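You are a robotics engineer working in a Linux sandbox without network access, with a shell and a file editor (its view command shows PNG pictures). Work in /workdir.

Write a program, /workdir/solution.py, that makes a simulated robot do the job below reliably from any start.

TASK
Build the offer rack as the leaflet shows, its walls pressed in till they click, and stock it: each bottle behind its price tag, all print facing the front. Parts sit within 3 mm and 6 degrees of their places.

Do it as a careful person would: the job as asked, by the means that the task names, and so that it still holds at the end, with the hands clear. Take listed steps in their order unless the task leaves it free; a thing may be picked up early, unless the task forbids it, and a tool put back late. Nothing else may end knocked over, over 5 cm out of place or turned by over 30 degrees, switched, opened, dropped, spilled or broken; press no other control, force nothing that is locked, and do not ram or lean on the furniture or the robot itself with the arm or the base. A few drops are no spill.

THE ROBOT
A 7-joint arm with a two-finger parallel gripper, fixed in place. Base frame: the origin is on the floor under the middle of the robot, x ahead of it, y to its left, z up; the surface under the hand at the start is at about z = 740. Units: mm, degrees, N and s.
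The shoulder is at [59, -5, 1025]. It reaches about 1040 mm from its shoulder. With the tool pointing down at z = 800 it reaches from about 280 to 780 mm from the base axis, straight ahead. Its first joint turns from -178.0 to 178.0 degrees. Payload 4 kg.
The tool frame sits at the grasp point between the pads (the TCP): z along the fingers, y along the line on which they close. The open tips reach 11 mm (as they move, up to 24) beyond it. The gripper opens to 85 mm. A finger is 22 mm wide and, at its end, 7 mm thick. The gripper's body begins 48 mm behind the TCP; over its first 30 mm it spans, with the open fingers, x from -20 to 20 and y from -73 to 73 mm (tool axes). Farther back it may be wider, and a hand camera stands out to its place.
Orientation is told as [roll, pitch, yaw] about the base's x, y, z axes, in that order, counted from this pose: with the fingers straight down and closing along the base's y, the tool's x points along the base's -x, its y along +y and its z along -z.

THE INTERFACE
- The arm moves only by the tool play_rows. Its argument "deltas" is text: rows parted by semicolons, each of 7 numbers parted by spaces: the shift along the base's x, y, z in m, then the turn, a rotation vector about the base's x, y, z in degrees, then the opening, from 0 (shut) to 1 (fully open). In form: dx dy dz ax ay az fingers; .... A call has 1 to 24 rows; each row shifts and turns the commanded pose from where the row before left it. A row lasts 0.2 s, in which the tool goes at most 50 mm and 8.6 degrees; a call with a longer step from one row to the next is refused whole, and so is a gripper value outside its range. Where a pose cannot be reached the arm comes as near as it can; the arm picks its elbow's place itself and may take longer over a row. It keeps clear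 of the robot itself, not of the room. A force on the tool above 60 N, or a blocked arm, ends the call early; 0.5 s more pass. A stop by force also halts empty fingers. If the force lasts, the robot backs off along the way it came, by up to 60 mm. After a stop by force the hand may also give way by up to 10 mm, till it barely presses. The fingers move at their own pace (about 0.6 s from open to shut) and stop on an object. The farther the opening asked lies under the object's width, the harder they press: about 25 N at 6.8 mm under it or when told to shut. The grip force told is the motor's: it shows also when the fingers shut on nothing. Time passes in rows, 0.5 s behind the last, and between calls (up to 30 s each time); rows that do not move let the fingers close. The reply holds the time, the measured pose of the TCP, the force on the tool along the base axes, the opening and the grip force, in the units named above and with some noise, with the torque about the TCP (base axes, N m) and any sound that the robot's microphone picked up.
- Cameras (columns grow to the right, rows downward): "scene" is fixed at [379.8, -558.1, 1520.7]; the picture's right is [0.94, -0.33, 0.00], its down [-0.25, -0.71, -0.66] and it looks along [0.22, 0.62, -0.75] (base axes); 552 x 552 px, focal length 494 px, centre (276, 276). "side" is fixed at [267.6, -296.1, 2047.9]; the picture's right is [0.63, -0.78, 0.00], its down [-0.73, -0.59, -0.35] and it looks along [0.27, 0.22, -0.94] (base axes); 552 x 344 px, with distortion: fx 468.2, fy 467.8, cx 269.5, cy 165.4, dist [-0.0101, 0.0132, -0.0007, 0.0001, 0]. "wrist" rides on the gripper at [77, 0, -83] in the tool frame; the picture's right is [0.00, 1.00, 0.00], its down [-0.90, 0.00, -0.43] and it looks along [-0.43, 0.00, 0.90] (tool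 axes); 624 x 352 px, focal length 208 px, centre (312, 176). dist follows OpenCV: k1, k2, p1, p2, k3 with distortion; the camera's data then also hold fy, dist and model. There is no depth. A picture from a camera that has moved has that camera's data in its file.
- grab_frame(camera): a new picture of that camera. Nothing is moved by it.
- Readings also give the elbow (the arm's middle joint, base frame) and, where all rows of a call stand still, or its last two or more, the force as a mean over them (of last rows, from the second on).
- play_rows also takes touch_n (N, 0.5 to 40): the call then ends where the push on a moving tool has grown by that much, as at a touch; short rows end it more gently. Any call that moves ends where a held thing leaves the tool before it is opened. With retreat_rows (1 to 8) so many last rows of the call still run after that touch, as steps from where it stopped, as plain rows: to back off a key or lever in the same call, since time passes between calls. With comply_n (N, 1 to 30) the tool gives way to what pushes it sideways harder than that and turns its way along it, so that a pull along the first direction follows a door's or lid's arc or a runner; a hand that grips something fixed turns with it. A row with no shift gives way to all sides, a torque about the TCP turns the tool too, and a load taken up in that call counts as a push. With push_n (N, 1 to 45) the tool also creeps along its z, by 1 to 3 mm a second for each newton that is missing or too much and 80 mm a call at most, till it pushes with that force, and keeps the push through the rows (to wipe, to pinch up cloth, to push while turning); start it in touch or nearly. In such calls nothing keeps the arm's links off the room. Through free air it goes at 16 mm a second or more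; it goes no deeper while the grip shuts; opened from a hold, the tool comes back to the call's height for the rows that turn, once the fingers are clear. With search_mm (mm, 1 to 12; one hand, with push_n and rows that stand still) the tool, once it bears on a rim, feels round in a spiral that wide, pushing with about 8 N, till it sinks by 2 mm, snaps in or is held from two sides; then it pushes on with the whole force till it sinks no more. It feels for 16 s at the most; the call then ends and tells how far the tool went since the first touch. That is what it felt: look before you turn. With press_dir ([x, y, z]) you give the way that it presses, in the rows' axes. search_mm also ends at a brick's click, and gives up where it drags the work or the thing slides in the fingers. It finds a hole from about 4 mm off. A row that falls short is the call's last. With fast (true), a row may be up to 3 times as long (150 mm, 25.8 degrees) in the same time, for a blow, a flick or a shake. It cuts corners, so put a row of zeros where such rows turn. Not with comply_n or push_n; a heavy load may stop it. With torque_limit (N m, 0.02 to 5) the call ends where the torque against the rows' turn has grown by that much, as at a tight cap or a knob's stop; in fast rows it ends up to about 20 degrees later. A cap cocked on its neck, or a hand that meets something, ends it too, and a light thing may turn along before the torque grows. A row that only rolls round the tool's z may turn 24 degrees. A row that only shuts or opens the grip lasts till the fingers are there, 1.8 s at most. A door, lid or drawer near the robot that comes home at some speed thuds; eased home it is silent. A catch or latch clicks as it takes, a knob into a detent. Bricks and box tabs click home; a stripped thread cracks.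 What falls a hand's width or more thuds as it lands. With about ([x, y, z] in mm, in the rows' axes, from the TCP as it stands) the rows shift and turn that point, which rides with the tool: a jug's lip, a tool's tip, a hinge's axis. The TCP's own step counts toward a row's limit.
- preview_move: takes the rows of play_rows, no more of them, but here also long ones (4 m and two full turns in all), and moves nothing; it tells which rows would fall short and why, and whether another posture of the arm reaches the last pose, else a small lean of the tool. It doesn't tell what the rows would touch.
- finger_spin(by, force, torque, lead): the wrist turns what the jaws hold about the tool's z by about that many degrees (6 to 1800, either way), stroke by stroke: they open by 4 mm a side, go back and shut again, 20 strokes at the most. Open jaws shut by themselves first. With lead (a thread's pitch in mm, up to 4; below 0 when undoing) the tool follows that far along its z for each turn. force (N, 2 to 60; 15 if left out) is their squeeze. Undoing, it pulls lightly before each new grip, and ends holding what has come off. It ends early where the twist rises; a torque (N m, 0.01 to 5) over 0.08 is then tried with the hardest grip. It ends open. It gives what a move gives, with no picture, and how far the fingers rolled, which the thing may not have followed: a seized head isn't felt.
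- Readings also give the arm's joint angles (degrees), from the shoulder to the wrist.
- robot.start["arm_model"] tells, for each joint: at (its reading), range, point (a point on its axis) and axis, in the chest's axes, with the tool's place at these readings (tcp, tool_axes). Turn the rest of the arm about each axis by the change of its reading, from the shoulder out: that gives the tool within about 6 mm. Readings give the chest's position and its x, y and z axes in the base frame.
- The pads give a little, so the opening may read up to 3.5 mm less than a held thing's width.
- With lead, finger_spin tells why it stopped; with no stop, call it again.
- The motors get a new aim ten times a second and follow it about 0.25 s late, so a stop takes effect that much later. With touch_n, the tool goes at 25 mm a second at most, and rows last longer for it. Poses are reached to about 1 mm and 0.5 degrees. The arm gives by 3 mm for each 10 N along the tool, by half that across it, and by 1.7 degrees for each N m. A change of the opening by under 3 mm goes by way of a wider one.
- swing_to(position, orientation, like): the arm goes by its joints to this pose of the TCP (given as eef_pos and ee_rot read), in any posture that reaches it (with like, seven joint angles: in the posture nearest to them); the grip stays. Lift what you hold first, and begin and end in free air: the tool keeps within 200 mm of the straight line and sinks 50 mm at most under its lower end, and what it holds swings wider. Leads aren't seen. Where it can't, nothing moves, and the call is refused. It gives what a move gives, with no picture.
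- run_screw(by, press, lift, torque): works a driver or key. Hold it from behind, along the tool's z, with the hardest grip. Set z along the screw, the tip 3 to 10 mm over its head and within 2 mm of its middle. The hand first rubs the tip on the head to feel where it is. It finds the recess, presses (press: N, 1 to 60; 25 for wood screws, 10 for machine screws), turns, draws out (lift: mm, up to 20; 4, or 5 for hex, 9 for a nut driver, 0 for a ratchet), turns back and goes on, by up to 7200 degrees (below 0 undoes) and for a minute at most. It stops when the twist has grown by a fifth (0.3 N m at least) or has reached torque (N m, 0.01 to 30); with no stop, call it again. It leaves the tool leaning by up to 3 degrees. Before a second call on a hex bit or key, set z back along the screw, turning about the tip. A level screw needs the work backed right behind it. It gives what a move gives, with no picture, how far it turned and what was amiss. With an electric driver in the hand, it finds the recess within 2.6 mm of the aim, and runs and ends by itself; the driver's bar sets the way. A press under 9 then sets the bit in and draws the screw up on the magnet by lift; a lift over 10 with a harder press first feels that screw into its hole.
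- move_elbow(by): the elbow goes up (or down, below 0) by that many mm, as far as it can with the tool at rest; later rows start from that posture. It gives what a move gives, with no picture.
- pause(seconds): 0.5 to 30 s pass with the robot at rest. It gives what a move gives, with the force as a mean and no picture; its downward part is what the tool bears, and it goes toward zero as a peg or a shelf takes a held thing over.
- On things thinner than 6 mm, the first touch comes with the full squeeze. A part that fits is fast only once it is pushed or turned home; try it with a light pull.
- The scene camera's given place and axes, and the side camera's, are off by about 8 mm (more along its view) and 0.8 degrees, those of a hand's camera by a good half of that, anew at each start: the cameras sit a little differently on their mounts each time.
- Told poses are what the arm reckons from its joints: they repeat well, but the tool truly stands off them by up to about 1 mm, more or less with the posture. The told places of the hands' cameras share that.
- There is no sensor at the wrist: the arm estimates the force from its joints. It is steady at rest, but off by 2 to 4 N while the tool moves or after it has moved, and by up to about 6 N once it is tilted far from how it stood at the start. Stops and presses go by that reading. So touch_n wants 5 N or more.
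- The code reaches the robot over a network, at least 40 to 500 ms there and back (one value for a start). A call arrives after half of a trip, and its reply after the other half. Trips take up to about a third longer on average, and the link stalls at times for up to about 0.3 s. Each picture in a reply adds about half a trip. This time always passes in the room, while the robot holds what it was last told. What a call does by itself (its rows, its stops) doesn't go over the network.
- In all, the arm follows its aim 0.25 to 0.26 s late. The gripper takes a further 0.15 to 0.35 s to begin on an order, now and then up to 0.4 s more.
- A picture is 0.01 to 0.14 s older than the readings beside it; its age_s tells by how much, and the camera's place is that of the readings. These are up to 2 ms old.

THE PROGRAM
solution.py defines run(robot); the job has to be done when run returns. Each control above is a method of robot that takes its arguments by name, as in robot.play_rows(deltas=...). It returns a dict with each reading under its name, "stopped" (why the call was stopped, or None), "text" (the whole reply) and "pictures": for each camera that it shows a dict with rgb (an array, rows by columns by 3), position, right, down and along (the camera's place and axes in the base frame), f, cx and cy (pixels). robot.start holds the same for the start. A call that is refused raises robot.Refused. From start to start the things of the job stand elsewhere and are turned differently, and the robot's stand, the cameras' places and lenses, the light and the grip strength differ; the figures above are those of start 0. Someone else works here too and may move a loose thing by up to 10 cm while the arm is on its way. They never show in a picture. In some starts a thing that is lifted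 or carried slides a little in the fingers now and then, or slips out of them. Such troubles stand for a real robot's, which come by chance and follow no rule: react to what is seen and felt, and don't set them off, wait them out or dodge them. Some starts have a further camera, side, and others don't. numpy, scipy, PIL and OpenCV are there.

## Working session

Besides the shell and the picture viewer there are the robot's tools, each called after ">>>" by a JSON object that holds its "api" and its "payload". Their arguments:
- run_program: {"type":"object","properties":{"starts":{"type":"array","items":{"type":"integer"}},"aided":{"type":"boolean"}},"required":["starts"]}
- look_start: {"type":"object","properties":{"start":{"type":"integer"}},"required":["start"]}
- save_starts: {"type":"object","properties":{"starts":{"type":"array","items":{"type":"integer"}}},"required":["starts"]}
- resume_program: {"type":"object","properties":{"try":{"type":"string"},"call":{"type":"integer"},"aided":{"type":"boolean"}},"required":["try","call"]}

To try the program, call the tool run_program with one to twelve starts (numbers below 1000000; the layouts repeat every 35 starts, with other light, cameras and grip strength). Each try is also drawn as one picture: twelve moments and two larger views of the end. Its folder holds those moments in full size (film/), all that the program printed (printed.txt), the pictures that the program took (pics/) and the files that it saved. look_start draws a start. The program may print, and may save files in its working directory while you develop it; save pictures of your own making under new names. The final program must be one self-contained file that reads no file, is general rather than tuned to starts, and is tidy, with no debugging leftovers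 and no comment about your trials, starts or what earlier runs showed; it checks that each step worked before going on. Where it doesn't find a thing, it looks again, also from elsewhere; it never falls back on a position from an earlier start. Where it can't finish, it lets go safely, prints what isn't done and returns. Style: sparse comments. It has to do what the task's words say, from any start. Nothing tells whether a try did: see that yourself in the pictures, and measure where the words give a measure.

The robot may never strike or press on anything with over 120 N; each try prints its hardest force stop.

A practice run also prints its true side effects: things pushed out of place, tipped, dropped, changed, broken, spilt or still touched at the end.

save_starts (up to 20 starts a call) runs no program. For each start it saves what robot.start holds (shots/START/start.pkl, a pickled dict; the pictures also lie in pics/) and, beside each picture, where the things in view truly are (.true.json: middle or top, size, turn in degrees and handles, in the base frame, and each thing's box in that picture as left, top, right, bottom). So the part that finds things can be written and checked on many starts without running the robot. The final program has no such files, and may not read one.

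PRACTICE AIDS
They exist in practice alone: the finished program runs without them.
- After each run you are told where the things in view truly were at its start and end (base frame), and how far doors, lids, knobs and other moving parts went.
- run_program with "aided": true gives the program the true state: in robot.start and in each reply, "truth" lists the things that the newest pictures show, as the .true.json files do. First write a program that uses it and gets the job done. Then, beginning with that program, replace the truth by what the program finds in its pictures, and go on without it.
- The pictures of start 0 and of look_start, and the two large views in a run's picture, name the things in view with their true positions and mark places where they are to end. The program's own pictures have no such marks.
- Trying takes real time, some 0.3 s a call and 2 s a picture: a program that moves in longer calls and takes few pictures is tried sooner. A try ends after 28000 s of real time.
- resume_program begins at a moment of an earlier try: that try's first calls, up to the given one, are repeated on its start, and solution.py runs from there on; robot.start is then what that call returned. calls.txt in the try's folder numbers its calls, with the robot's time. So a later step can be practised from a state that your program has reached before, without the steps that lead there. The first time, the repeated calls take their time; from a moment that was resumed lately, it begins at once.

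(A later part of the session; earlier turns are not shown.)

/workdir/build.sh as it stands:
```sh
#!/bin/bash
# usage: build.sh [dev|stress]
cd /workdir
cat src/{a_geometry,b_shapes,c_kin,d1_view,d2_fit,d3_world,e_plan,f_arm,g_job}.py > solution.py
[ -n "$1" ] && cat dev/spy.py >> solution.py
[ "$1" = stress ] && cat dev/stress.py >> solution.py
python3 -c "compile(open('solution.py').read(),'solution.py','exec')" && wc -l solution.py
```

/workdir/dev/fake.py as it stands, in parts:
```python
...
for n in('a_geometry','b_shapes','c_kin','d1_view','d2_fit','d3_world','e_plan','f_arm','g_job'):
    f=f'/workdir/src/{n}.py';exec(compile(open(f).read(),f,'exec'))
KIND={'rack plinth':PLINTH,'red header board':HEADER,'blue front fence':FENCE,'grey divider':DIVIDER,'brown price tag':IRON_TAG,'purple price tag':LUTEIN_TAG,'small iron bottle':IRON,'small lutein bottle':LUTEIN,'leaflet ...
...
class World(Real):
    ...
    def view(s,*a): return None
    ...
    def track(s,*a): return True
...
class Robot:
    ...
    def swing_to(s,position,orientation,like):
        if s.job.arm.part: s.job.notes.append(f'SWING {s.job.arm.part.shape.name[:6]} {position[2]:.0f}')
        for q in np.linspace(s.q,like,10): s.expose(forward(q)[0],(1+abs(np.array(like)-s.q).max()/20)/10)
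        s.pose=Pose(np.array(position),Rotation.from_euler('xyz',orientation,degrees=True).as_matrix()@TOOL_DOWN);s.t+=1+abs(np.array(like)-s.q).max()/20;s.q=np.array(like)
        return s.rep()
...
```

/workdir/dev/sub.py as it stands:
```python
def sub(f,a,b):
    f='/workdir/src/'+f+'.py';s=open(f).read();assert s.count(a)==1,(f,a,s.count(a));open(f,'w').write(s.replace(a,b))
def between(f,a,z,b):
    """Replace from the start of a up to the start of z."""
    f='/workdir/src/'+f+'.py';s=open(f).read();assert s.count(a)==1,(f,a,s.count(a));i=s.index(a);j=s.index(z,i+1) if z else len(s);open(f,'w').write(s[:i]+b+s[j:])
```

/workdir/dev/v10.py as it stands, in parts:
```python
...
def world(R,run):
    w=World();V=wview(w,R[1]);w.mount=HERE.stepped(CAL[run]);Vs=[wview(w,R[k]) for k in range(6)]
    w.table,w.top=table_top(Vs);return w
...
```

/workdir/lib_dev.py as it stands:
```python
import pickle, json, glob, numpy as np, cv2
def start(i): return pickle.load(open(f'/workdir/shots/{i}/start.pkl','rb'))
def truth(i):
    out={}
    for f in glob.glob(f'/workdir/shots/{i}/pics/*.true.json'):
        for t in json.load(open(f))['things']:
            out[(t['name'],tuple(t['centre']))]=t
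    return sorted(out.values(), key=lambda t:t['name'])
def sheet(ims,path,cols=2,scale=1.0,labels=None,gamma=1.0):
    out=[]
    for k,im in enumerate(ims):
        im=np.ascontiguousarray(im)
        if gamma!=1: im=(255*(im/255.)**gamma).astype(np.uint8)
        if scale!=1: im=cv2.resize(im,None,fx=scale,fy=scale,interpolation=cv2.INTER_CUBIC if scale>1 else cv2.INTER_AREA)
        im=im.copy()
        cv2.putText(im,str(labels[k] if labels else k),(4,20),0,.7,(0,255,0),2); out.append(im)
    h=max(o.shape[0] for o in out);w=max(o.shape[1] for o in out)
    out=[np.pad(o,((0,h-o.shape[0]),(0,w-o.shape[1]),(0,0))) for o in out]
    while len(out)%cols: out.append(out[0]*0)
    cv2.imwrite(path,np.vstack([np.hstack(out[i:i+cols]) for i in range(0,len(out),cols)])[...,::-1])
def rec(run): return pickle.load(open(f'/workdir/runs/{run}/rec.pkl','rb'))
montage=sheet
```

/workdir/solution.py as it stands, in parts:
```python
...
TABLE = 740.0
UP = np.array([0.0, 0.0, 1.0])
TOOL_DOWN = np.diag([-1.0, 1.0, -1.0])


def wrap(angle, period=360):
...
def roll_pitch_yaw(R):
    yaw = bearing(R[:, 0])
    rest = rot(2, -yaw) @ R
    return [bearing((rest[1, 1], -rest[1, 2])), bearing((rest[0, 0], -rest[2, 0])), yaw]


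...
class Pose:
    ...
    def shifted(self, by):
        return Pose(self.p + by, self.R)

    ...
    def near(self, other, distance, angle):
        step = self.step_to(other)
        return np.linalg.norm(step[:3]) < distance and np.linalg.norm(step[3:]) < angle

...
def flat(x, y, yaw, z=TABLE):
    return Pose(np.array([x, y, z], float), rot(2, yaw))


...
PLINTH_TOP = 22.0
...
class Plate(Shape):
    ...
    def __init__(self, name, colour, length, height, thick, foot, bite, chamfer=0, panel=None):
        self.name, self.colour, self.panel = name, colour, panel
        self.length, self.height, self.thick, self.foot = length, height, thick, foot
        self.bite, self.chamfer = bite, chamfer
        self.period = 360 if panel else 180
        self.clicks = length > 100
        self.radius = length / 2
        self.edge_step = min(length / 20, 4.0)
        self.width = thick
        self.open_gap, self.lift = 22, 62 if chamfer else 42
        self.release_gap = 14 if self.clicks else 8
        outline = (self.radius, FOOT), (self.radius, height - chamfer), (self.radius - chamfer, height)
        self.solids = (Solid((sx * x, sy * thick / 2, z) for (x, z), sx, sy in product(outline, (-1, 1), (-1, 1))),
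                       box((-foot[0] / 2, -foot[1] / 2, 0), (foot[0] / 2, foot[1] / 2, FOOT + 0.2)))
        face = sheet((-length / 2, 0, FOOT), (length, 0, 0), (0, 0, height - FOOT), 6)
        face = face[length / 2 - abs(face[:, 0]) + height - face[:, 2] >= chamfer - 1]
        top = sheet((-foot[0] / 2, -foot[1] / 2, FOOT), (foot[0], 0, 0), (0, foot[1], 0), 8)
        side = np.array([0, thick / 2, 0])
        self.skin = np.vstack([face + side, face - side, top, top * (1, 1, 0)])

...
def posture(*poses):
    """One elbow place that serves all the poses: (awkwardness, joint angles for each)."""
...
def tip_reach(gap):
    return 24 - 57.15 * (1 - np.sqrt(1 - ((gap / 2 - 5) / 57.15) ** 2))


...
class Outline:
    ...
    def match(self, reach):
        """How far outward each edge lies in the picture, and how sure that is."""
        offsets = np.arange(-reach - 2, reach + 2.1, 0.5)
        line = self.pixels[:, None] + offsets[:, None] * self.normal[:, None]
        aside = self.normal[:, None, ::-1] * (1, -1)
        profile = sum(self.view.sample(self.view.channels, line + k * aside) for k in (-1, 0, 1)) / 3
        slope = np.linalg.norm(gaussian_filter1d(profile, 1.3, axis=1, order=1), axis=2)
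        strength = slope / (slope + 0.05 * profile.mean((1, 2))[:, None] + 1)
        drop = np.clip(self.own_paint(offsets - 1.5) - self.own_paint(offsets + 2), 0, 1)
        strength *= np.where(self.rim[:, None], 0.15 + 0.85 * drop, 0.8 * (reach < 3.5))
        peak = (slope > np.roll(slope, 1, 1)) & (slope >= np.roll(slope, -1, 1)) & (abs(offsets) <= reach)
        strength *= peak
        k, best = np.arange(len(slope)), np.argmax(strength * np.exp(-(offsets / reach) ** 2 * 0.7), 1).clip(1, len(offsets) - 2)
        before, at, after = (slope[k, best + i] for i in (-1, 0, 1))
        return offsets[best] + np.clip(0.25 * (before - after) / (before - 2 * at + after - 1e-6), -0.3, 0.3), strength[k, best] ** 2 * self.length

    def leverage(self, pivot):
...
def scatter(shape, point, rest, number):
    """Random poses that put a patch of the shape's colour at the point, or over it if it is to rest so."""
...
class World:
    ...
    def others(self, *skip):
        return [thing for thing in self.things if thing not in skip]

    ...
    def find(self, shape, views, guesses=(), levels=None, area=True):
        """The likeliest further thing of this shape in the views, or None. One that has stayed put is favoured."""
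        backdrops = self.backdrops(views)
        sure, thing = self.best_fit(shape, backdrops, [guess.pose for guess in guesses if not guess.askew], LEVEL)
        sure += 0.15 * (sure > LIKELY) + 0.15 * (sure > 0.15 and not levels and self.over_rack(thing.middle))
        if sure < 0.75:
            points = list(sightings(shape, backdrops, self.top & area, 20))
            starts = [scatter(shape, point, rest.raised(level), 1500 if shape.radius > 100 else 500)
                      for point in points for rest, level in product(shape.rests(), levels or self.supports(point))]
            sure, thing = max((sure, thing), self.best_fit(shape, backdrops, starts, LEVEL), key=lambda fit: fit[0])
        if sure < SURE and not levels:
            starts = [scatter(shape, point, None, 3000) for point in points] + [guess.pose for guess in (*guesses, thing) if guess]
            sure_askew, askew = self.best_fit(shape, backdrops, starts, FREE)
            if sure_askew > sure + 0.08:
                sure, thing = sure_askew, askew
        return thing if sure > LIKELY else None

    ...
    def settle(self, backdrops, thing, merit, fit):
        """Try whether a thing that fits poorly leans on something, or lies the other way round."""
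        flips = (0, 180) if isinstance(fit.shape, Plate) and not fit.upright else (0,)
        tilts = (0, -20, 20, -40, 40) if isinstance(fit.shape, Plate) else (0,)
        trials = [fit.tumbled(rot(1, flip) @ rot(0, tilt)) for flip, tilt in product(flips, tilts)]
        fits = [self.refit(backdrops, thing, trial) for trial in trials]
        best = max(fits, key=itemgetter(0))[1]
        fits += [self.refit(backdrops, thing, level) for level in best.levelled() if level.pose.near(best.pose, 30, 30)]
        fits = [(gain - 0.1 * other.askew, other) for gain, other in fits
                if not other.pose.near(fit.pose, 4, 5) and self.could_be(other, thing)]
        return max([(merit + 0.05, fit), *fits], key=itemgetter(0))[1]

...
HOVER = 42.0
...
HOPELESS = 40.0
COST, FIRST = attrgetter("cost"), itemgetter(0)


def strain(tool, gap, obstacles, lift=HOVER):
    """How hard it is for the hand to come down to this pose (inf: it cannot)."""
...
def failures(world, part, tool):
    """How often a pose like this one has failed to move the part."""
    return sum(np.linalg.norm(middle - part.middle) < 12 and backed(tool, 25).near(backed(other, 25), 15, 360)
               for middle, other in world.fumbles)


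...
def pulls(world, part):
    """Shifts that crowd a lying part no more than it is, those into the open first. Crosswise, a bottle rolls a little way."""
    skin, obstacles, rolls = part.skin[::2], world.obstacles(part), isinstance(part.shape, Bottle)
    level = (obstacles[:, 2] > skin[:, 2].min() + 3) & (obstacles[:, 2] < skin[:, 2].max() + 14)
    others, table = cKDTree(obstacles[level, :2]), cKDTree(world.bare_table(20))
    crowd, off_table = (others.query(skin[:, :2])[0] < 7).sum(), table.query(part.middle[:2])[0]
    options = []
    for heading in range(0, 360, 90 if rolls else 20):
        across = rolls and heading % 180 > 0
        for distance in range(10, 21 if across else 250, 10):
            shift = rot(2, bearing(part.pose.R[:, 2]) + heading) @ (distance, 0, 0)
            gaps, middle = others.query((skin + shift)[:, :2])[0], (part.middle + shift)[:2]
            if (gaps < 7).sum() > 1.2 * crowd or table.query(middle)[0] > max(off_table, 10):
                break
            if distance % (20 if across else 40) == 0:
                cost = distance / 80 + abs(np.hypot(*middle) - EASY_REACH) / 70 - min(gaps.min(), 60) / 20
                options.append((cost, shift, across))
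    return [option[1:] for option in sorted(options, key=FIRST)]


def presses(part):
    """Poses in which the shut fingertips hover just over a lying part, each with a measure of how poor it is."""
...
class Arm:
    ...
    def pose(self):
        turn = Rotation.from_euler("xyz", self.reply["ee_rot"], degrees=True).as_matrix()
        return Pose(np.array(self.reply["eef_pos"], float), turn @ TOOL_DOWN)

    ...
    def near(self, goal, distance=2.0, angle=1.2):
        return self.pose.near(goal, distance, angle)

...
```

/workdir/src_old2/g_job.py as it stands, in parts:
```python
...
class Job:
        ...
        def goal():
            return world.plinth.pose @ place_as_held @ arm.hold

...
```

```bash
cd /workdir && python3 - <<'E'
exec(open('/workdir/dev/sub.py').read())
sub('b_shapes','''        self.length, self.height, self.thick, self.foot = length, height, thick, foot
        self.bite, self.chamfer = bite, chamfer
''','''        self.length, self.height, self.thick, self.foot, self.bite = length, height, thick, foot, bite
''')
sub('d2_fit','''        return offsets[best] + np.clip(0.25 * (before - after) / (before - 2 * at + after - 1e-6), -0.3, 0.3), strength[k, best] ** 2 * self.length
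''','''        fine = np.clip(0.25 * (before - after) / (before - 2 * at + after - 1e-6), -0.3, 0.3)
        return offsets[best] + fine, strength[k, best] ** 2 * self.length
''')
sub('e_plan','COST, FIRST = attrgetter("cost"), itemgetter(0)\n','')
sub('a_geometry','TOOL_DOWN = np.diag([-1.0, 1.0, -1.0])\n','TOOL_DOWN = np.diag([-1.0, 1.0, -1.0])\nCOST, FIRST = attrgetter("cost"), itemgetter(0)\n')
import re
for n in ('b_shapes','c_kin','d1_view','d2_fit','d3_world','e_plan','f_arm','g_job'):
    f=f'src/{n}.py';s=open(f).read()
    s='\n\n'+s.strip('\n')+'\n'
    s=s.replace('key=itemgetter(0)','key=FIRST').replace('key=lambda fit: fit[0]','key=FIRST')
    open(f,'w').write(s)
E
./build.sh && awk 'length>128 {print FNR": "length": "$0}' solution.py
```

```text
2402 solution.py
285: 134:             yield Pose((78 + higher) * UP - (tip_reach(self.width) - 11 + higher) * R[:, 2], R), min((tilt / 20) ** 2, abs(tilt) / 14)
300: 129:             rim = np.array([(x + a * width / 2, y + b * depth / 2, PLINTH_TOP) for a, b in ((-1, -1), (1, -1), (1, 1), (-1, 1))])
677: 134:         return (cv2.resize(self.depth, self.view.size, interpolation=cv2.INTER_NEAREST) * np.where(self.view.open, 1, -1)).ravel() + 3
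802: 129:         k, best = np.arange(len(slope)), np.argmax(strength * np.exp(-(offsets / reach) ** 2 * 0.7), 1).clip(1, len(offsets) - 2)
1022: 131:         return [thing for thing in self.loose if isinstance(thing.shape, Bottle) and thing.upright and thing.pose.p[2] < TABLE + 5]
1101: 131:             starts = [scatter(shape, point, None, 3000) for point in points] + [guess.pose for guess in (*guesses, thing) if guess]
1306: 129:         return [thing for thing, (seen, _, wood) in tallies.items() if wood > 0.6 * seen + 0.08 and not self.track(views, thing)]
1449: 131:     options = [replace(pick, cost=pick.cost + 9 * failures(world, part, pick.entry)) for pick in options if np.isfinite(pick.cost)]
1549: 135:     tools = sorted(((cost + strain(tool, 0, near) + 6 * failures(world, part, tool), tool) for tool, cost in presses(part)), key=FIRST)
1556: 132:                            + posture(tool.shifted(lead), tool.shifted(lead + stroke))[0], tool) for cost, tool in tools), key=FIRST)
1601: 135:             yield thing, partial(plan_standing, world, thing, drawback=crowding) if thing.upright else partial(plan_drag, world, thing)
1688: 129:     blockers = [other for other in world.others(thing) if np.linalg.norm(other.middle - thing.middle) < 170 + other.shape.radius]
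1919: 129:                 part.pose = self.origin if part.pose.near(self.origin, HOVER + 10, 10) else flat(*part.pose.p[:2], part.pose.yaw)
1991: 129:         reply = self.robot.swing_to(position=goal.p.tolist(), orientation=roll_pitch_yaw(goal.R @ TOOL_DOWN), like=like.tolist())
```

```bash
cd /workdir && python3 - <<'E'
exec(open('/workdir/dev/sub.py').read())
sub('b_shapes','''            yield Pose((78 + higher) * UP - (tip_reach(self.width) - 11 + higher) * R[:, 2], R), min((tilt / 20) ** 2, abs(tilt) / 14)
''','''            tool = Pose((78 + higher) * UP - (tip_reach(self.width) - 11 + higher) * R[:, 2], R)
            yield tool, min((tilt / 20) ** 2, abs(tilt) / 14)
''')
sub('b_shapes','''            rim = np.array([(x + a * width / 2, y + b * depth / 2, PLINTH_TOP) for a, b in ((-1, -1), (1, -1), (1, 1), (-1, 1))])
''','''            corners = (-1, -1), (1, -1), (1, 1), (-1, 1)
            rim = np.array([(x + a * width / 2, y + b * depth / 2, PLINTH_TOP) for a, b in corners])
''')
sub('d2_fit','''        return (cv2.resize(self.depth, self.view.size, interpolation=cv2.INTER_NEAREST) * np.where(self.view.open, 1, -1)).ravel() + 3
''','''        depth = cv2.resize(self.depth, self.view.size, interpolation=cv2.INTER_NEAREST)
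        return (depth * np.where(self.view.open, 1, -1)).ravel() + 3
''')
sub('d2_fit','''        k, best = np.arange(len(slope)), np.argmax(strength * np.exp(-(offsets / reach) ** 2 * 0.7), 1).clip(1, len(offsets) - 2)
''','''        k = np.arange(len(slope))
        best = np.argmax(strength * np.exp(-(offsets / reach) ** 2 * 0.7), 1).clip(1, len(offsets) - 2)
''')
sub('d3_world','''        return [thing for thing in self.loose if isinstance(thing.shape, Bottle) and thing.upright and thing.pose.p[2] < TABLE + 5]
''','''        return [thing for thing in self.loose
                if isinstance(thing.shape, Bottle) and thing.upright and thing.pose.p[2] < TABLE + 5]
''')
sub('d3_world','''            starts = [scatter(shape, point, None, 3000) for point in points] + [guess.pose for guess in (*guesses, thing) if guess]
''','''            starts = [scatter(shape, point, None, 3000) for point in points]
            starts += [guess.pose for guess in (*guesses, thing) if guess]
''')
sub('d3_world','''        return [thing for thing, (seen, _, wood) in tallies.items() if wood > 0.6 * seen + 0.08 and not self.track(views, thing)]
''','''        return [thing for thing, (seen, _, wood) in tallies.items()
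                if wood > 0.6 * seen + 0.08 and not self.track(views, thing)]
''')
sub('e_plan','''    options = [replace(pick, cost=pick.cost + 9 * failures(world, part, pick.entry)) for pick in options if np.isfinite(pick.cost)]
''','''    options = [replace(pick, cost=pick.cost + 9 * failures(world, part, pick.entry))
               for pick in options if np.isfinite(pick.cost)]
''')
sub('e_plan','''    tools = sorted(((cost + strain(tool, 0, near) + 6 * failures(world, part, tool), tool) for tool, cost in presses(part)), key=FIRST)
    tools = [option for option in tools[:30] if np.isfinite(option[0])]
''','''    tools = [(cost + strain(tool, 0, near) + 6 * failures(world, part, tool), tool) for tool, cost in presses(part)]
    tools = [option for option in sorted(tools, key=FIRST)[:30] if np.isfinite(option[0])]
''')
sub('e_plan','''                           + posture(tool.shifted(lead), tool.shifted(lead + stroke))[0], tool) for cost, tool in tools), key=FIRST)
''','''                           + posture(tool.shifted(lead), tool.shifted(lead + stroke))[0], tool)
                          for cost, tool in tools), key=FIRST)
''')
sub('e_plan','''            yield thing, partial(plan_standing, world, thing, drawback=crowding) if thing.upright else partial(plan_drag, world, thing)
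''','''            planner = partial(plan_standing, drawback=crowding) if thing.upright else plan_drag
            yield thing, partial(planner, world, thing)
''')
sub('e_plan','''    blockers = [other for other in world.others(thing) if np.linalg.norm(other.middle - thing.middle) < 170 + other.shape.radius]
''','''    blockers = [other for other in world.others(thing)
                if np.linalg.norm(other.middle - thing.middle) < 170 + other.shape.radius]
''')
sub('f_arm','''                part.pose = self.origin if part.pose.near(self.origin, HOVER + 10, 10) else flat(*part.pose.p[:2], part.pose.yaw)
''','''                just_lifted = part.pose.near(self.origin, HOVER + 10, 10)
                part.pose = self.origin if just_lifted else flat(*part.pose.p[:2], part.pose.yaw)
''')
sub('f_arm','''        reply = self.robot.swing_to(position=goal.p.tolist(), orientation=roll_pitch_yaw(goal.R @ TOOL_DOWN), like=like.tolist())
''','''        orientation = roll_pitch_yaw(goal.R @ TOOL_DOWN)
        reply = self.robot.swing_to(position=goal.p.tolist(), orientation=orientation, like=like.tolist())
''')
E
./build.sh dev && (OMP_NUM_THREADS=1 timeout 500 python3 dev/fake.py 21 2>&1 | tail -3 &  OMP_NUM_THREADS=1 timeout 500 python3 dev/fake.py 5 2>&1 | tail -3; wait); ./build.sh; tail -5 solution.py
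```

```text
2502 solution.py
The rack is built and stocked.
5 seated 11 t 819 pics 78 bad 0 risk 946 cpu 51 []
The rack is built and stocked.
21 seated 11 t 839 pics 78 bad 0 risk 1630 cpu 85 ['divide pick 6']
2415 solution.py
        print("Not in place: " + ", ".join(missing) if missing else "The rack is built and stocked.")


def run(robot):
    Job(robot).run()
```

>>> {"api": "run_program", "payload": {"starts": [300,301,302,303,304,305,306,307,308,309,310,311]}}

```text
start 300: the program ran to its end; ended at 1099 s after 492 calls; force stops 0; side effects: none; picture: runs/023_start300/film.png
truly, at the start (base frame, mm): rack plinth middle [663.0, 322.0, 751.0], turned -83.0 degrees; brown price tag middle [500.0, 91.0, 758.0], turned -100.0 degrees; small iron bottle middle [560.0, 123.0, 782.0], turned -36.0 degrees; small iron bottle middle [770.0, 87.0, 782.0], turned 158.0 degrees; purple price tag middle [410.0, 148.0, 758.0], turned -110.0 degrees; small lutein bottle middle [659.0, 15.0, 782.0], turned 138.0 degrees; small lutein bottle middle [741.0, 171.0, 782.0], turned -79.0 degrees; grey divider middle [503.0, 438.0, 768.0], turned -64.0 degrees; grey divider middle [484.0, 517.0, 768.0], turned -80.0 degrees; grey divider middle [550.0, 572.0, 768.0], turned -100.0 degrees; blue front fence middle [399.0, 596.0, 762.0], turned 82.0 degrees; red header board middle [694.0, 534.0, 834.0], turned -119.0 degrees
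truly, at the end (base frame, mm): rack plinth middle [663.0, 322.0, 751.0], turned -83.0 degrees; brown price tag middle [591.0, 343.0, 770.0], turned -84.0 degrees; small iron bottle middle [694.0, 356.0, 805.0], turned -82.0 degrees; small iron bottle middle [641.0, 349.0, 805.0], turned -83.0 degrees; purple price tag middle [598.0, 285.0, 770.0], turned -83.0 degrees; small lutein bottle middle [647.0, 292.0, 805.0], turned -81.0 degrees; small lutein bottle middle [701.0, 297.0, 805.0], turned -83.0 degrees; grey divider middle [671.0, 323.0, 780.0], turned -83.0 degrees; grey divider middle [664.0, 381.0, 780.0], turned -83.0 degrees; grey divider middle [677.0, 264.0, 780.0], turned -83.0 degrees; blue front fence middle [615.0, 317.0, 774.0], turned -84.0 degrees; red header board middle [726.0, 329.0, 846.0], turned -83.0 degrees; short post middle [534.0, -190.0, 784.0], turned -90.0 degrees
the iron bottle slipped out of the fingers
The rack is built and stocked.

start 301: the program ran to its end; ended at 2394 s after 850 calls; force stops 0; side effects: none; picture: runs/023_start301/film.png
truly, at the start (base frame, mm): rack plinth middle [497.0, 223.0, 751.0], turned -13.0 degrees; brown price tag middle [462.0, -41.0, 758.0], turned -104.0 degrees; small iron bottle middle [663.0, 176.0, 782.0], turned -153.0 degrees; small iron bottle middle [748.0, 43.0, 782.0], turned 15.0 degrees; purple price tag middle [421.0, 25.0, 758.0], turned -88.0 degrees; small lutein bottle middle [536.0, 9.0, 782.0], turned -87.0 degrees; small lutein bottle middle [609.0, 76.0, 782.0], turned -90.0 degrees; grey divider middle [484.0, 405.0, 768.0], turned -81.0 degrees; grey divider middle [480.0, 357.0, 768.0], turned -94.0 degrees; grey divider middle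 [483.0, 470.0, 768.0], turned -113.0 degrees; blue front fence middle [656.0, 315.0, 762.0], turned 91.0 degrees; red header board middle [705.0, 366.0, 834.0], turned -97.0 degrees; short post middle [534.0, -240.0, 784.0], turned -90.0 degrees; brass bearing middle [444.0, -240.0, 745.0], turned 90.0 degrees; long post middle [619.0, -240.0, 809.0], turned -90.0 degrees; orange turntable middle [479.0, -375.0, 759.0], turned -90.0 degrees
truly, at the end (base frame, mm): rack plinth middle [497.0, 223.0, 751.0], turned -13.0 degrees; brown price tag middle [462.0, -41.0, 758.0], turned -104.0 degrees; small iron bottle middle [663.0, 176.0, 782.0], turned -153.0 degrees; small iron bottle middle [748.0, 43.0, 782.0], turned 15.0 degrees; purple price tag middle [547.0, -62.0, 758.0], turned 100.0 degrees; small lutein bottle middle [536.0, 9.0, 782.0], turned -87.0 degrees; small lutein bottle middle [624.0, 26.0, 782.0], turned -100.0 degrees; grey divider middle [463.0, 239.0, 764.0], turned 165.0 degrees; grey divider middle [416.0, 477.0, 768.0], turned -10.0 degrees; grey divider middle [499.0, 231.0, 780.0], turned -13.0 degrees; blue front fence middle [487.0, 177.0, 774.0], turned -12.0 degrees; red header board middle [511.0, 285.0, 846.0], turned -13.0 degrees
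the header board did not go into its place
the divider slipped out of the fingers
the divider has shifted
the divider has shifted
the divider has shifted
the divider has shifted
the divider has shifted
the divider is not where it was
the divider is not where it was
the divider has shifted
the divider has shifted
the divider is not where it was
the divider is not where it was
the divider is not where it was
the divider cannot be reached
the divider has shifted
the divider has shifted
the divider is not where it was
can't multiply sequence by non-int of type 'numpy.bool'
Not in place: divider, divider, iron price tag, lutein price tag, iron bottle, iron bottle, lutein bottle, lutein bottle

start 302: the program ran to its end; ended at 942 s after 438 calls; force stops 0; side effects: none; picture: runs/023_start302/film.png
truly, at the start (base frame, mm): rack plinth middle [561.0, 197.0, 751.0], turned 177.0 degrees; brown price tag middle [411.0, -81.0, 758.0], turned -13.0 degrees; small iron bottle middle [479.0, 21.0, 782.0], turned -96.0 degrees; small iron bottle middle [607.0, -82.0, 782.0], turned -103.0 degrees; purple price tag middle [423.0, 147.0, 758.0], turned -116.0 degrees; small lutein bottle middle [522.0, -87.0, 782.0], turned -134.0 degrees; small lutein bottle middle [576.0, 8.0, 782.0], turned 38.0 degrees; grey divider middle [393.0, 281.0, 768.0], turned -114.0 degrees; grey divider middle [452.0, 402.0, 768.0], turned -99.0 degrees; grey divider middle [531.0, 519.0, 768.0], turned -100.0 degrees; blue front fence middle [602.0, 378.0, 762.0], turned 91.0 degrees; red header board middle [740.0, 390.0, 834.0], turned -95.0 degrees
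truly, at the end (base frame, mm): rack plinth middle [561.0, 197.0, 751.0], turned 177.0 degrees; brown price tag middle [594.0, 264.0, 770.0], turned 177.0 degrees; small iron bottle middle [591.0, 214.0, 805.0], turned 178.0 degrees; small iron bottle middle [587.0, 160.0, 805.0], turned 176.0 degrees; purple price tag middle [535.0, 268.0, 770.0], turned 177.0 degrees; small lutein bottle middle [532.0, 219.0, 805.0], turned 175.0 degrees; small lutein bottle middle [529.0, 165.0, 805.0], turned 177.0 degrees; grey divider middle [501.0, 193.0, 780.0], turned -4.0 degrees; grey divider middle [560.0, 190.0, 780.0], turned -3.0 degrees; grey divider middle [619.0, 186.0, 780.0], turned 177.0 degrees; blue front fence middle [563.0, 245.0, 774.0], turned 177.0 degrees; red header board middle [557.0, 134.0, 846.0], turned 177.0 degrees
the divider slipped out of the fingers
The rack is built and stocked.

start 303: the program ran to its end; ended at 1587 s after 659 calls; force stops 0; side effects: none; picture: runs/023_start303/film.png
truly, at the start (base frame, mm): rack plinth middle [549.0, 171.0, 751.0], turned 87.0 degrees; brown price tag middle [293.0, -74.0, 758.0], turned -104.0 degrees; small iron bottle middle [422.0, -34.0, 782.0], turned 72.0 degrees; small iron bottle middle [536.0, -130.0, 782.0], turned -122.0 degrees; purple price tag middle [339.0, -70.0, 758.0], turned -89.0 degrees; small lutein bottle middle [416.0, -120.0, 782.0], turned -147.0 degrees; small lutein bottle middle [637.0, 24.0, 782.0], turned -113.0 degrees; grey divider middle [362.0, 283.0, 768.0], turned -108.0 degrees; grey divider middle [365.0, 365.0, 768.0], turned -82.0 degrees; grey divider middle [341.0, 421.0, 768.0], turned -98.0 degrees; blue front fence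 middle [500.0, 341.0, 762.0], turned -78.0 degrees; red header board middle [575.0, 351.0, 834.0], turned -107.0 degrees; long post middle [519.0, -340.0, 809.0], turned -90.0 degrees; short post middle [434.0, -340.0, 784.0], turned -90.0 degrees; round offer sign middle [614.0, -340.0, 762.0], turned -90.0 degrees; brass bearing middle [344.0, -340.0, 745.0], turned 90.0 degrees
truly, at the end (base frame, mm): rack plinth middle [549.0, 171.0, 751.0], turned 86.0 degrees; brown price tag middle [616.0, 137.0, 770.0], turned 86.0 degrees; small iron bottle middle [512.0, 144.0, 805.0], turned 87.0 degrees; small iron bottle middle [567.0, 140.0, 805.0], turned 85.0 degrees; purple price tag middle [620.0, 196.0, 770.0], turned 86.0 degrees; small lutein bottle middle [517.0, 203.0, 805.0], turned 86.0 degrees; small lutein bottle middle [571.0, 199.0, 805.0], turned 86.0 degrees; grey divider middle [546.0, 230.0, 780.0], turned 87.0 degrees; grey divider middle [538.0, 113.0, 780.0], turned -94.0 degrees; grey divider middle [542.0, 171.0, 780.0], turned 86.0 degrees; blue front fence middle [597.0, 168.0, 774.0], turned -94.0 degrees; red header board middle [486.0, 175.0, 846.0], turned 86.0 degrees; leaflet middle [803.0, 19.0, 873.0], turned -86.0 degrees
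the front fence slipped out of the fingers
the divider slipped out of the fingers
the divider slipped out of the fingers
the iron bottle slipped out of the fingers
the lutein bottle slipped out of the fingers
The rack is built and stocked.

start 304: the program ran to its end; ended at 912 s after 420 calls; force stops 0; side effects: none; picture: runs/023_start304/film.png
truly, at the start (base frame, mm): rack plinth middle [559.0, 349.0, 751.0], turned 21.0 degrees; brown price tag middle [479.0, 24.0, 758.0], turned -61.0 degrees; small iron bottle middle [516.0, 159.0, 782.0], turned -69.0 degrees; small iron bottle middle [765.0, 185.0, 782.0], turned -40.0 degrees; purple price tag middle [582.0, 185.0, 758.0], turned -84.0 degrees; small lutein bottle middle [560.0, 41.0, 782.0], turned -99.0 degrees; small lutein bottle middle [659.0, 141.0, 782.0], turned -100.0 degrees; grey divider middle [431.0, 484.0, 768.0], turned -93.0 degrees; grey divider middle [474.0, 527.0, 768.0], turned -91.0 degrees; grey divider middle [431.0, 582.0, 768.0], turned -92.0 degrees; blue front fence middle [738.0, 601.0, 762.0], turned 174.0 degrees; red header board middle [727.0, 500.0, 834.0], turned -70.0 degrees; long post middle [619.0, -140.0, 809.0], turned -90.0 degrees; short post middle [534.0, -140.0, 784.0], turned -90.0 degrees; brass bearing middle [444.0, -140.0, 745.0], turned 90.0 degrees; round offer sign middle [714.0, -140.0, 762.0], turned -90.0 degrees
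truly, at the end (base frame, mm): rack plinth middle [559.0, 350.0, 751.0], turned 21.0 degrees; brown price tag middle [556.0, 275.0, 770.0], turned 21.0 degrees; small iron bottle middle [538.0, 322.0, 805.0], turned 21.0 degrees; small iron bottle middle [519.0, 371.0, 805.0], turned 21.0 degrees; purple price tag middle [611.0, 295.0, 770.0], turned 21.0 degrees; small lutein bottle middle [595.0, 341.0, 805.0], turned 22.0 degrees; small lutein bottle middle [575.0, 392.0, 805.0], turned 21.0 degrees; grey divider middle [501.0, 336.0, 780.0], turned 21.0 degrees; grey divider middle [612.0, 377.0, 780.0], turned 21.0 degrees; grey divider middle [557.0, 357.0, 780.0], turned 21.0 degrees; blue front fence middle [576.0, 305.0, 774.0], turned -159.0 degrees; red header board middle [537.0, 409.0, 846.0], turned 21.0 degrees; short post middle [534.0, -140.0, 784.0], turned -90.0 degrees; brass bearing middle [444.0, -140.0, 745.0], turned 90.0 degrees; long post middle [619.0, -140.0, 809.0], turned -90.0 degrees
The rack is built and stocked.

start 305: the program ran to its end; ended at 1226 s after 545 calls; force stops 0; side effects: none; picture: runs/023_start305/film.png
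truly, at the start (base frame, mm): rack plinth middle [561.0, 254.0, 751.0], turned -120.0 degrees; brown price tag middle [411.0, -21.0, 758.0], turned 53.0 degrees; small iron bottle middle [401.0, 180.0, 782.0], turned -176.0 degrees; small iron bottle middle [581.0, -23.0, 782.0], turned -142.0 degrees; purple price tag middle [372.0, 75.0, 758.0], turned -61.0 degrees; small lutein bottle middle [491.0, -30.0, 782.0], turned -119.0 degrees; small lutein bottle middle [593.0, 75.0, 782.0], turned -87.0 degrees; grey divider middle [489.0, 400.0, 768.0], turned -88.0 degrees; grey divider middle [414.0, 464.0, 768.0], turned -75.0 degrees; grey divider middle [413.0, 542.0, 768.0], turned -67.0 degrees; blue front fence middle [601.0, 544.0, 762.0], turned -84.0 degrees; red header board middle [664.0, 454.0, 834.0], turned -69.0 degrees
truly, at the end (base frame, mm): rack plinth middle [562.0, 254.0, 751.0], turned -120.0 degrees; brown price tag middle [517.0, 315.0, 770.0], turned -120.0 degrees; small iron bottle middle [607.0, 262.0, 805.0], turned -121.0 degrees; small iron bottle middle [560.0, 290.0, 805.0], turned -121.0 degrees; purple price tag middle [487.0, 263.0, 770.0], turned -121.0 degrees; small lutein bottle middle [577.0, 212.0, 805.0], turned -119.0 degrees; small lutein bottle middle [531.0, 238.0, 805.0], turned -121.0 degrees; grey divider middle [568.0, 250.0, 780.0], turned -120.0 degrees; grey divider middle [598.0, 301.0, 780.0], turned 60.0 degrees; grey divider middle [538.0, 199.0, 780.0], turned -120.0 degrees; blue front fence middle [520.0, 278.0, 774.0], turned 60.0 degrees; red header board middle [616.0, 222.0, 846.0], turned -120.0 degrees
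the divider slipped out of the fingers
the lutein bottle slipped out of the fingers
The rack is built and stocked.

start 306: the program ran to its end; ended at 929 s after 390 calls; force stops 0; side effects: none; picture: runs/023_start306/film.png
truly, at the start (base frame, mm): rack plinth middle [611.0, 315.0, 751.0], turned -72.0 degrees; brown price tag middle [354.0, -2.0, 758.0], turned -88.0 degrees; small iron bottle middle [455.0, 116.0, 782.0], turned -97.0 degrees; small iron bottle middle [687.0, 73.0, 782.0], turned -106.0 degrees; purple price tag middle [393.0, 140.0, 758.0], turned -59.0 degrees; small lutein bottle middle [526.0, 3.0, 782.0], turned -114.0 degrees; small lutein bottle middle [538.0, 113.0, 782.0], turned 29.0 degrees; grey divider middle [399.0, 405.0, 768.0], turned -76.0 degrees; grey divider middle [383.0, 509.0, 768.0], turned -76.0 degrees; grey divider middle [441.0, 605.0, 768.0], turned -57.0 degrees; blue front fence middle [418.0, 261.0, 762.0], turned 113.0 degrees; red header board middle [600.0, 575.0, 834.0], turned -108.0 degrees; short post middle [484.0, -190.0, 784.0], turned -90.0 degrees; long post middle [569.0, -190.0, 809.0], turned -90.0 degrees; brass bearing middle [394.0, -190.0, 745.0], turned 90.0 degrees; round offer sign middle [664.0, -190.0, 762.0], turned -90.0 degrees
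truly, at the end (base frame, mm): rack plinth middle [611.0, 315.0, 751.0], turned -72.0 degrees; brown price tag middle [536.0, 321.0, 770.0], turned -72.0 degrees; small iron bottle middle [584.0, 337.0, 805.0], turned -70.0 degrees; small iron bottle middle [635.0, 353.0, 805.0], turned -71.0 degrees; purple price tag middle [555.0, 265.0, 770.0], turned -72.0 degrees; small lutein bottle middle [602.0, 282.0, 805.0], turned -71.0 degrees; small lutein bottle middle [653.0, 298.0, 805.0], turned -72.0 degrees; grey divider middle [618.0, 317.0, 780.0], turned 108.0 degrees; grey divider middle [636.0, 261.0, 780.0], turned 108.0 degrees; grey divider middle [600.0, 373.0, 780.0], turned -72.0 degrees; blue front fence middle [565.0, 300.0, 774.0], turned -72.0 degrees; red header board middle [671.0, 334.0, 846.0], turned -72.0 degrees; short post middle [484.0, -190.0, 784.0], turned -90.0 degrees; long post middle [569.0, -190.0, 809.0], turned -90.0 degrees
The rack is built and stocked.

start 307: the program ran to its end; ended at 1785 s after 696 calls; force stops 0; side effects: none; picture: runs/023_start307/film.png
truly, at the start (base frame, mm): rack plinth middle [396.0, 179.0, 751.0], turned -30.0 degrees; brown price tag middle [409.0, -61.0, 758.0], turned -66.0 degrees; small iron bottle middle [391.0, 21.0, 782.0], turned -76.0 degrees; small iron bottle middle [572.0, -56.0, 782.0], turned -122.0 degrees; purple price tag middle [314.0, -19.0, 758.0], turned 88.0 degrees; small lutein bottle middle [481.0, -66.0, 782.0], turned -139.0 degrees; small lutein bottle middle [556.0, 25.0, 782.0], turned -163.0 degrees; grey divider middle [460.0, 339.0, 768.0], turned -79.0 degrees; grey divider middle [329.0, 382.0, 768.0], turned -80.0 degrees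; grey divider middle [489.0, 452.0, 768.0], turned -123.0 degrees; blue front fence middle [539.0, 164.0, 762.0], turned -90.0 degrees; red header board middle [598.0, 414.0, 834.0], turned -72.0 degrees; leaflet middle [729.0, 105.0, 873.0], turned -93.0 degrees; long post middle [519.0, -290.0, 809.0], turned -90.0 degrees; short post middle [434.0, -290.0, 784.0], turned -90.0 degrees; round offer sign middle [614.0, -290.0, 762.0], turned -90.0 degrees
truly, at the end (base frame, mm): rack plinth middle [391.0, 176.0, 751.0], turned -29.0 degrees; brown price tag middle [332.0, 130.0, 770.0], turned -30.0 degrees; small iron bottle middle [356.0, 173.0, 805.0], turned -30.0 degrees; small iron bottle middle [383.0, 220.0, 805.0], turned -29.0 degrees; purple price tag middle [383.0, 101.0, 770.0], turned -29.0 degrees; small lutein bottle middle [407.0, 144.0, 805.0], turned -28.0 degrees; small lutein bottle middle [434.0, 191.0, 805.0], turned -28.0 degrees; grey divider middle [395.0, 182.0, 781.0], turned 151.0 degrees; grey divider middle [344.0, 211.0, 780.0], turned 151.0 degrees; grey divider middle [446.0, 153.0, 780.0], turned 151.0 degrees; blue front fence middle [368.0, 134.0, 774.0], turned -29.0 degrees; red header board middle [422.0, 230.0, 846.0], turned -30.0 degrees; leaflet middle [729.0, 105.0, 873.0], turned -93.0 degrees
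the divider did not go into its place
the divider did not go into its place
the divider did not go into its place
the divider did not go into its place
the divider did not go into its place
The rack is built and stocked.

start 308: the program ran to its end; ended at 2083 s after 895 calls; force stops 0; side effects: none; picture: runs/023_start308/film.png
truly, at the start (base frame, mm): rack plinth middle [692.0, 228.0, 751.0], turned 179.0 degrees; brown price tag middle [558.0, -13.0, 758.0], turned -63.0 degrees; small iron bottle middle [591.0, 69.0, 782.0], turned 64.0 degrees; small iron bottle middle [796.0, 3.0, 782.0], turned 33.0 degrees; purple price tag middle [450.0, 71.0, 758.0], turned -95.0 degrees; small lutein bottle middle [704.0, -23.0, 782.0], turned 46.0 degrees; small lutein bottle middle [710.0, 87.0, 782.0], turned -92.0 degrees; grey divider middle [516.0, 366.0, 768.0], turned -68.0 degrees; grey divider middle [490.0, 439.0, 768.0], turned -81.0 degrees; grey divider middle [647.0, 411.0, 768.0], turned -61.0 degrees; blue front fence middle [490.0, 233.0, 762.0], turned -76.0 degrees; red header board middle [835.0, 341.0, 834.0], turned -98.0 degrees; short post middle [584.0, -240.0, 784.0], turned -90.0 degrees; brass bearing middle [494.0, -240.0, 745.0], turned 90.0 degrees; long post middle [669.0, -240.0, 809.0], turned -90.0 degrees; orange turntable middle [529.0, -375.0, 759.0], turned -90.0 degrees
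truly, at the end (base frame, mm): rack plinth middle [650.0, 213.0, 751.0], turned 179.0 degrees; brown price tag middle [680.0, 281.0, 770.0], turned 179.0 degrees; small iron bottle middle [679.0, 179.0, 805.0], turned -180.0 degrees; small iron bottle middle [679.0, 232.0, 805.0], turned 178.0 degrees; purple price tag middle [621.0, 282.0, 770.0], turned 179.0 degrees; small lutein bottle middle [620.0, 178.0, 805.0], turned 180.0 degrees; small lutein bottle middle [621.0, 234.0, 805.0], turned 180.0 degrees; grey divider middle [709.0, 205.0, 780.0], turned -1.0 degrees; grey divider middle [650.0, 205.0, 780.0], turned 180.0 degrees; grey divider middle [591.0, 206.0, 780.0], turned 180.0 degrees; blue front fence middle [650.0, 261.0, 774.0], turned 180.0 degrees; red header board middle [649.0, 150.0, 846.0], turned 179.0 degrees
the header board cannot be reached
the front fence slipped out of the fingers
the divider slipped out of the fingers
the iron price tag slipped out of the fingers
a pose is out of reach
the fingers met something above the iron bottle
the iron bottle slipped out of the fingers
the iron bottle is not where it was
the lutein bottle did not go into its place
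The rack is built and stocked.

start 309: the program ran to its end; ended at 1425 s after 544 calls; force stops 0; side effects: none; picture: runs/023_start309/film.png
truly, at the start (base frame, mm): rack plinth middle [597.0, 269.0, 751.0], turned 73.0 degrees; brown price tag middle [394.0, -7.0, 758.0], turned -119.0 degrees; small iron bottle middle [441.0, 230.0, 782.0], turned -53.0 degrees; small iron bottle middle [647.0, 26.0, 782.0], turned -138.0 degrees; purple price tag middle [440.0, 96.0, 758.0], turned -102.0 degrees; small lutein bottle middle [545.0, 19.0, 782.0], turned -91.0 degrees; small lutein bottle middle [539.0, 116.0, 782.0], turned -85.0 degrees; grey divider middle [475.0, 423.0, 768.0], turned -70.0 degrees; grey divider middle [459.0, 484.0, 768.0], turned -103.0 degrees; grey divider middle [406.0, 566.0, 768.0], turned -114.0 degrees; blue front fence middle [406.0, 327.0, 762.0], turned -145.0 degrees; red header board middle [625.0, 513.0, 834.0], turned -95.0 degrees
truly, at the end (base frame, mm): rack plinth middle [596.0, 270.0, 751.0], turned 73.0 degrees; brown price tag middle [653.0, 221.0, 770.0], turned 73.0 degrees; small iron bottle middle [607.0, 235.0, 805.0], turned 73.0 degrees; small iron bottle middle [555.0, 252.0, 805.0], turned 72.0 degrees; purple price tag middle [671.0, 277.0, 770.0], turned 73.0 degrees; small lutein bottle middle [622.0, 292.0, 805.0], turned 74.0 degrees; small lutein bottle middle [573.0, 308.0, 805.0], turned 73.0 degrees; grey divider middle [606.0, 328.0, 780.0], turned 73.0 degrees; grey divider middle [571.0, 215.0, 780.0], turned 73.0 degrees; grey divider middle [589.0, 272.0, 780.0], turned 73.0 degrees; blue front fence middle [642.0, 255.0, 774.0], turned -107.0 degrees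; red header board middle [536.0, 288.0, 846.0], turned 73.0 degrees; short post middle [484.0, -190.0, 784.0], turned -90.0 degrees; long post middle [569.0, -190.0, 809.0], turned -90.0 degrees
the header board did not go into its place
the header board slipped out of the fingers
the front fence slipped out of the fingers
The rack is built and stocked.

start 310: the program ran to its end; ended at 1129 s after 537 calls; force stops 0; side effects: none; picture: runs/023_start310/film.png
truly, at the start (base frame, mm): rack plinth middle [601.0, 245.0, 751.0], turned 109.0 degrees; brown price tag middle [420.0, -71.0, 758.0], turned -102.0 degrees; small iron bottle middle [538.0, 92.0, 782.0], turned 124.0 degrees; small iron bottle middle [676.0, -35.0, 782.0], turned 56.0 degrees; purple price tag middle [415.0, 31.0, 758.0], turned -90.0 degrees; small lutein bottle middle [577.0, -56.0, 782.0], turned -104.0 degrees; small lutein bottle middle [768.0, 155.0, 782.0], turned -95.0 degrees; grey divider middle [468.0, 383.0, 768.0], turned -75.0 degrees; grey divider middle [509.0, 465.0, 768.0], turned -99.0 degrees; grey divider middle [536.0, 526.0, 768.0], turned -115.0 degrees; blue front fence middle [764.0, 366.0, 762.0], turned -116.0 degrees; red header board middle [633.0, 504.0, 834.0], turned -92.0 degrees
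truly, at the end (base frame, mm): rack plinth middle [599.0, 245.0, 751.0], turned 109.0 degrees; brown price tag middle [674.0, 241.0, 770.0], turned 109.0 degrees; small iron bottle middle [627.0, 225.0, 805.0], turned 110.0 degrees; small iron bottle middle [577.0, 207.0, 805.0], turned 110.0 degrees; purple price tag middle [654.0, 296.0, 770.0], turned 109.0 degrees; small lutein bottle middle [607.0, 279.0, 805.0], turned 108.0 degrees; small lutein bottle middle [555.0, 261.0, 805.0], turned 110.0 degrees; grey divider middle [592.0, 243.0, 780.0], turned -71.0 degrees; grey divider middle [611.0, 187.0, 780.0], turned 109.0 degrees; grey divider middle [572.0, 298.0, 780.0], turned -71.0 degrees; blue front fence middle [644.0, 261.0, 774.0], turned 109.0 degrees; red header board middle [539.0, 224.0, 846.0], turned 109.0 degrees
the divider slipped out of the fingers
the divider slipped out of the fingers
the fingers missed the iron bottle
The rack is built and stocked.

start 311: the program ran to its end; ended at 1039 s after 452 calls; force stops 0; side effects: none; picture: runs/023_start311/film.png
truly, at the start (base frame, mm): rack plinth middle [489.0, 192.0, 751.0], turned 105.0 degrees; brown price tag middle [323.0, -69.0, 758.0], turned -60.0 degrees; small iron bottle middle [477.0, 47.0, 782.0], turned -58.0 degrees; small iron bottle middle [542.0, -65.0, 782.0], turned 70.0 degrees; purple price tag middle [303.0, 10.0, 758.0], turned -114.0 degrees; small lutein bottle middle [411.0, -69.0, 782.0], turned -107.0 degrees; small lutein bottle middle [571.0, 30.0, 782.0], turned 113.0 degrees; grey divider middle [362.0, 322.0, 768.0], turned -82.0 degrees; grey divider middle [514.0, 313.0, 768.0], turned -86.0 degrees; grey divider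 middle [463.0, 513.0, 768.0], turned -107.0 degrees; blue front fence middle [504.0, 405.0, 762.0], turned -87.0 degrees; red header board middle [594.0, 458.0, 834.0], turned -91.0 degrees
truly, at the end (base frame, mm): rack plinth middle [489.0, 191.0, 751.0], turned 105.0 degrees; brown price tag middle [563.0, 180.0, 770.0], turned 105.0 degrees; small iron bottle middle [516.0, 167.0, 805.0], turned 104.0 degrees; small iron bottle middle [463.0, 152.0, 805.0], turned 105.0 degrees; purple price tag middle [548.0, 237.0, 770.0], turned 105.0 degrees; small lutein bottle middle [500.0, 224.0, 805.0], turned 105.0 degrees; small lutein bottle middle [449.0, 209.0, 805.0], turned 106.0 degrees; grey divider middle [497.0, 132.0, 780.0], turned 105.0 degrees; grey divider middle [467.0, 246.0, 780.0], turned 105.0 degrees; grey divider middle [482.0, 189.0, 780.0], turned -75.0 degrees; blue front fence middle [535.0, 203.0, 774.0], turned -75.0 degrees; red header board middle [428.0, 175.0, 846.0], turned 105.0 degrees; leaflet middle [752.0, 221.0, 873.0], turned -83.0 degrees
the lutein bottle slipped out of the fingers
The rack is built and stocked.
```

```bash
cd /workdir && ls runs/023_start301 runs/023_start301/film | head -40; ls runs/023_start301/pics | head -5; ls runs/023_start301/pics | wc -l; head -c 1500 runs/023_start301/calls.txt; echo; cat runs/023_start307/printed.txt | cut -c1-200
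```

```text
runs/023_start301:
calls.txt
film
film.png
pics
printed.txt
solution.py

runs/023_start301/film:
00_0s.png
01_91s.png
02_141s.png
03_231s.png
04_369s.png
05_523s.png
06_828s.png
07_1095s.png
08_1368s.png
09_1690s.png
10_1974s.png
11_2394s.png
000_scene.json
000_scene.png
000_side.json
000_side.png
000_wrist.json
476
1 16.2 s swing_to
2 16.6 s grab_frame
3 19.2 s swing_to
4 19.5 s grab_frame
5 23.8 s swing_to
6 24.1 s grab_frame
7 33.1 s swing_to
8 33.4 s grab_frame
9 35.7 s swing_to
10 36.0 s grab_frame
11 38.4 s swing_to
12 38.7 s grab_frame
13 55.3 s swing_to
14 55.6 s grab_frame
15 61.6 s swing_to
16 61.9 s grab_frame
17 71.8 s swing_to
18 72.1 s grab_frame
19 76.3 s swing_to
20 76.6 s grab_frame
21 91.0 s swing_to
22 91.5 s grab_frame
23 99.3 s swing_to
24 99.6 s grab_frame
25 102.8 s play_rows
26 108.4 s swing_to
27 109.6 s play_rows
28 109.9 s grab_frame
29 111.2 s play_rows
30 113.4 s play_rows
31 115.0 s play_rows
32 116.4 s play_rows
33 117.8 s play_rows
34 119.5 s play_rows
35 125.9 s play_rows
36 129.1 s play_rows
37 130.2 s play_rows
38 130.4 s grab_frame
39 131.7 s play_rows
40 133.6 s play_rows
41 135.2 s play_rows
42 136.6 s play_rows
43 137.9 s play_rows
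44 139.6 s play_rows
45 140.9 s play_rows
46 142.1 s play_rows
47 143.8 s play_rows
48 145.0 s play_rows
49 146.6 s play_rows
50 147.8 s play_rows
51 148.8 s play_rows
52 150.4 s play_rows
53 151.7 s play_rows
54 153.5 s play_rows
55 154.9 s play_rows
56 156.6 s play_rows
57 158.0 s play_rows
58 159.8 s play_rows
59 161.0 s play_rows
60 162.8 s play_rows
61 164.0 s play_rows
62 165.1 s play_rows
63 166.7 s play_rows
64 167.9 s play_rows
65 169.8 s play_rows
66 171.1 s play_rows
67 172.9 s play_rows
68 174.2 s play_rows
69 175.9 s play_rows
70 177.1 s play_rows
71 178.1 s play_rows
72 179.7 s play_rows
73 180.9 s play_rows
the divider did not go into its place
the divider did not go into its place
the divider did not go into its place
the divider did not go into its place
the divider did not go into its place
The rack is built and stocked.
```

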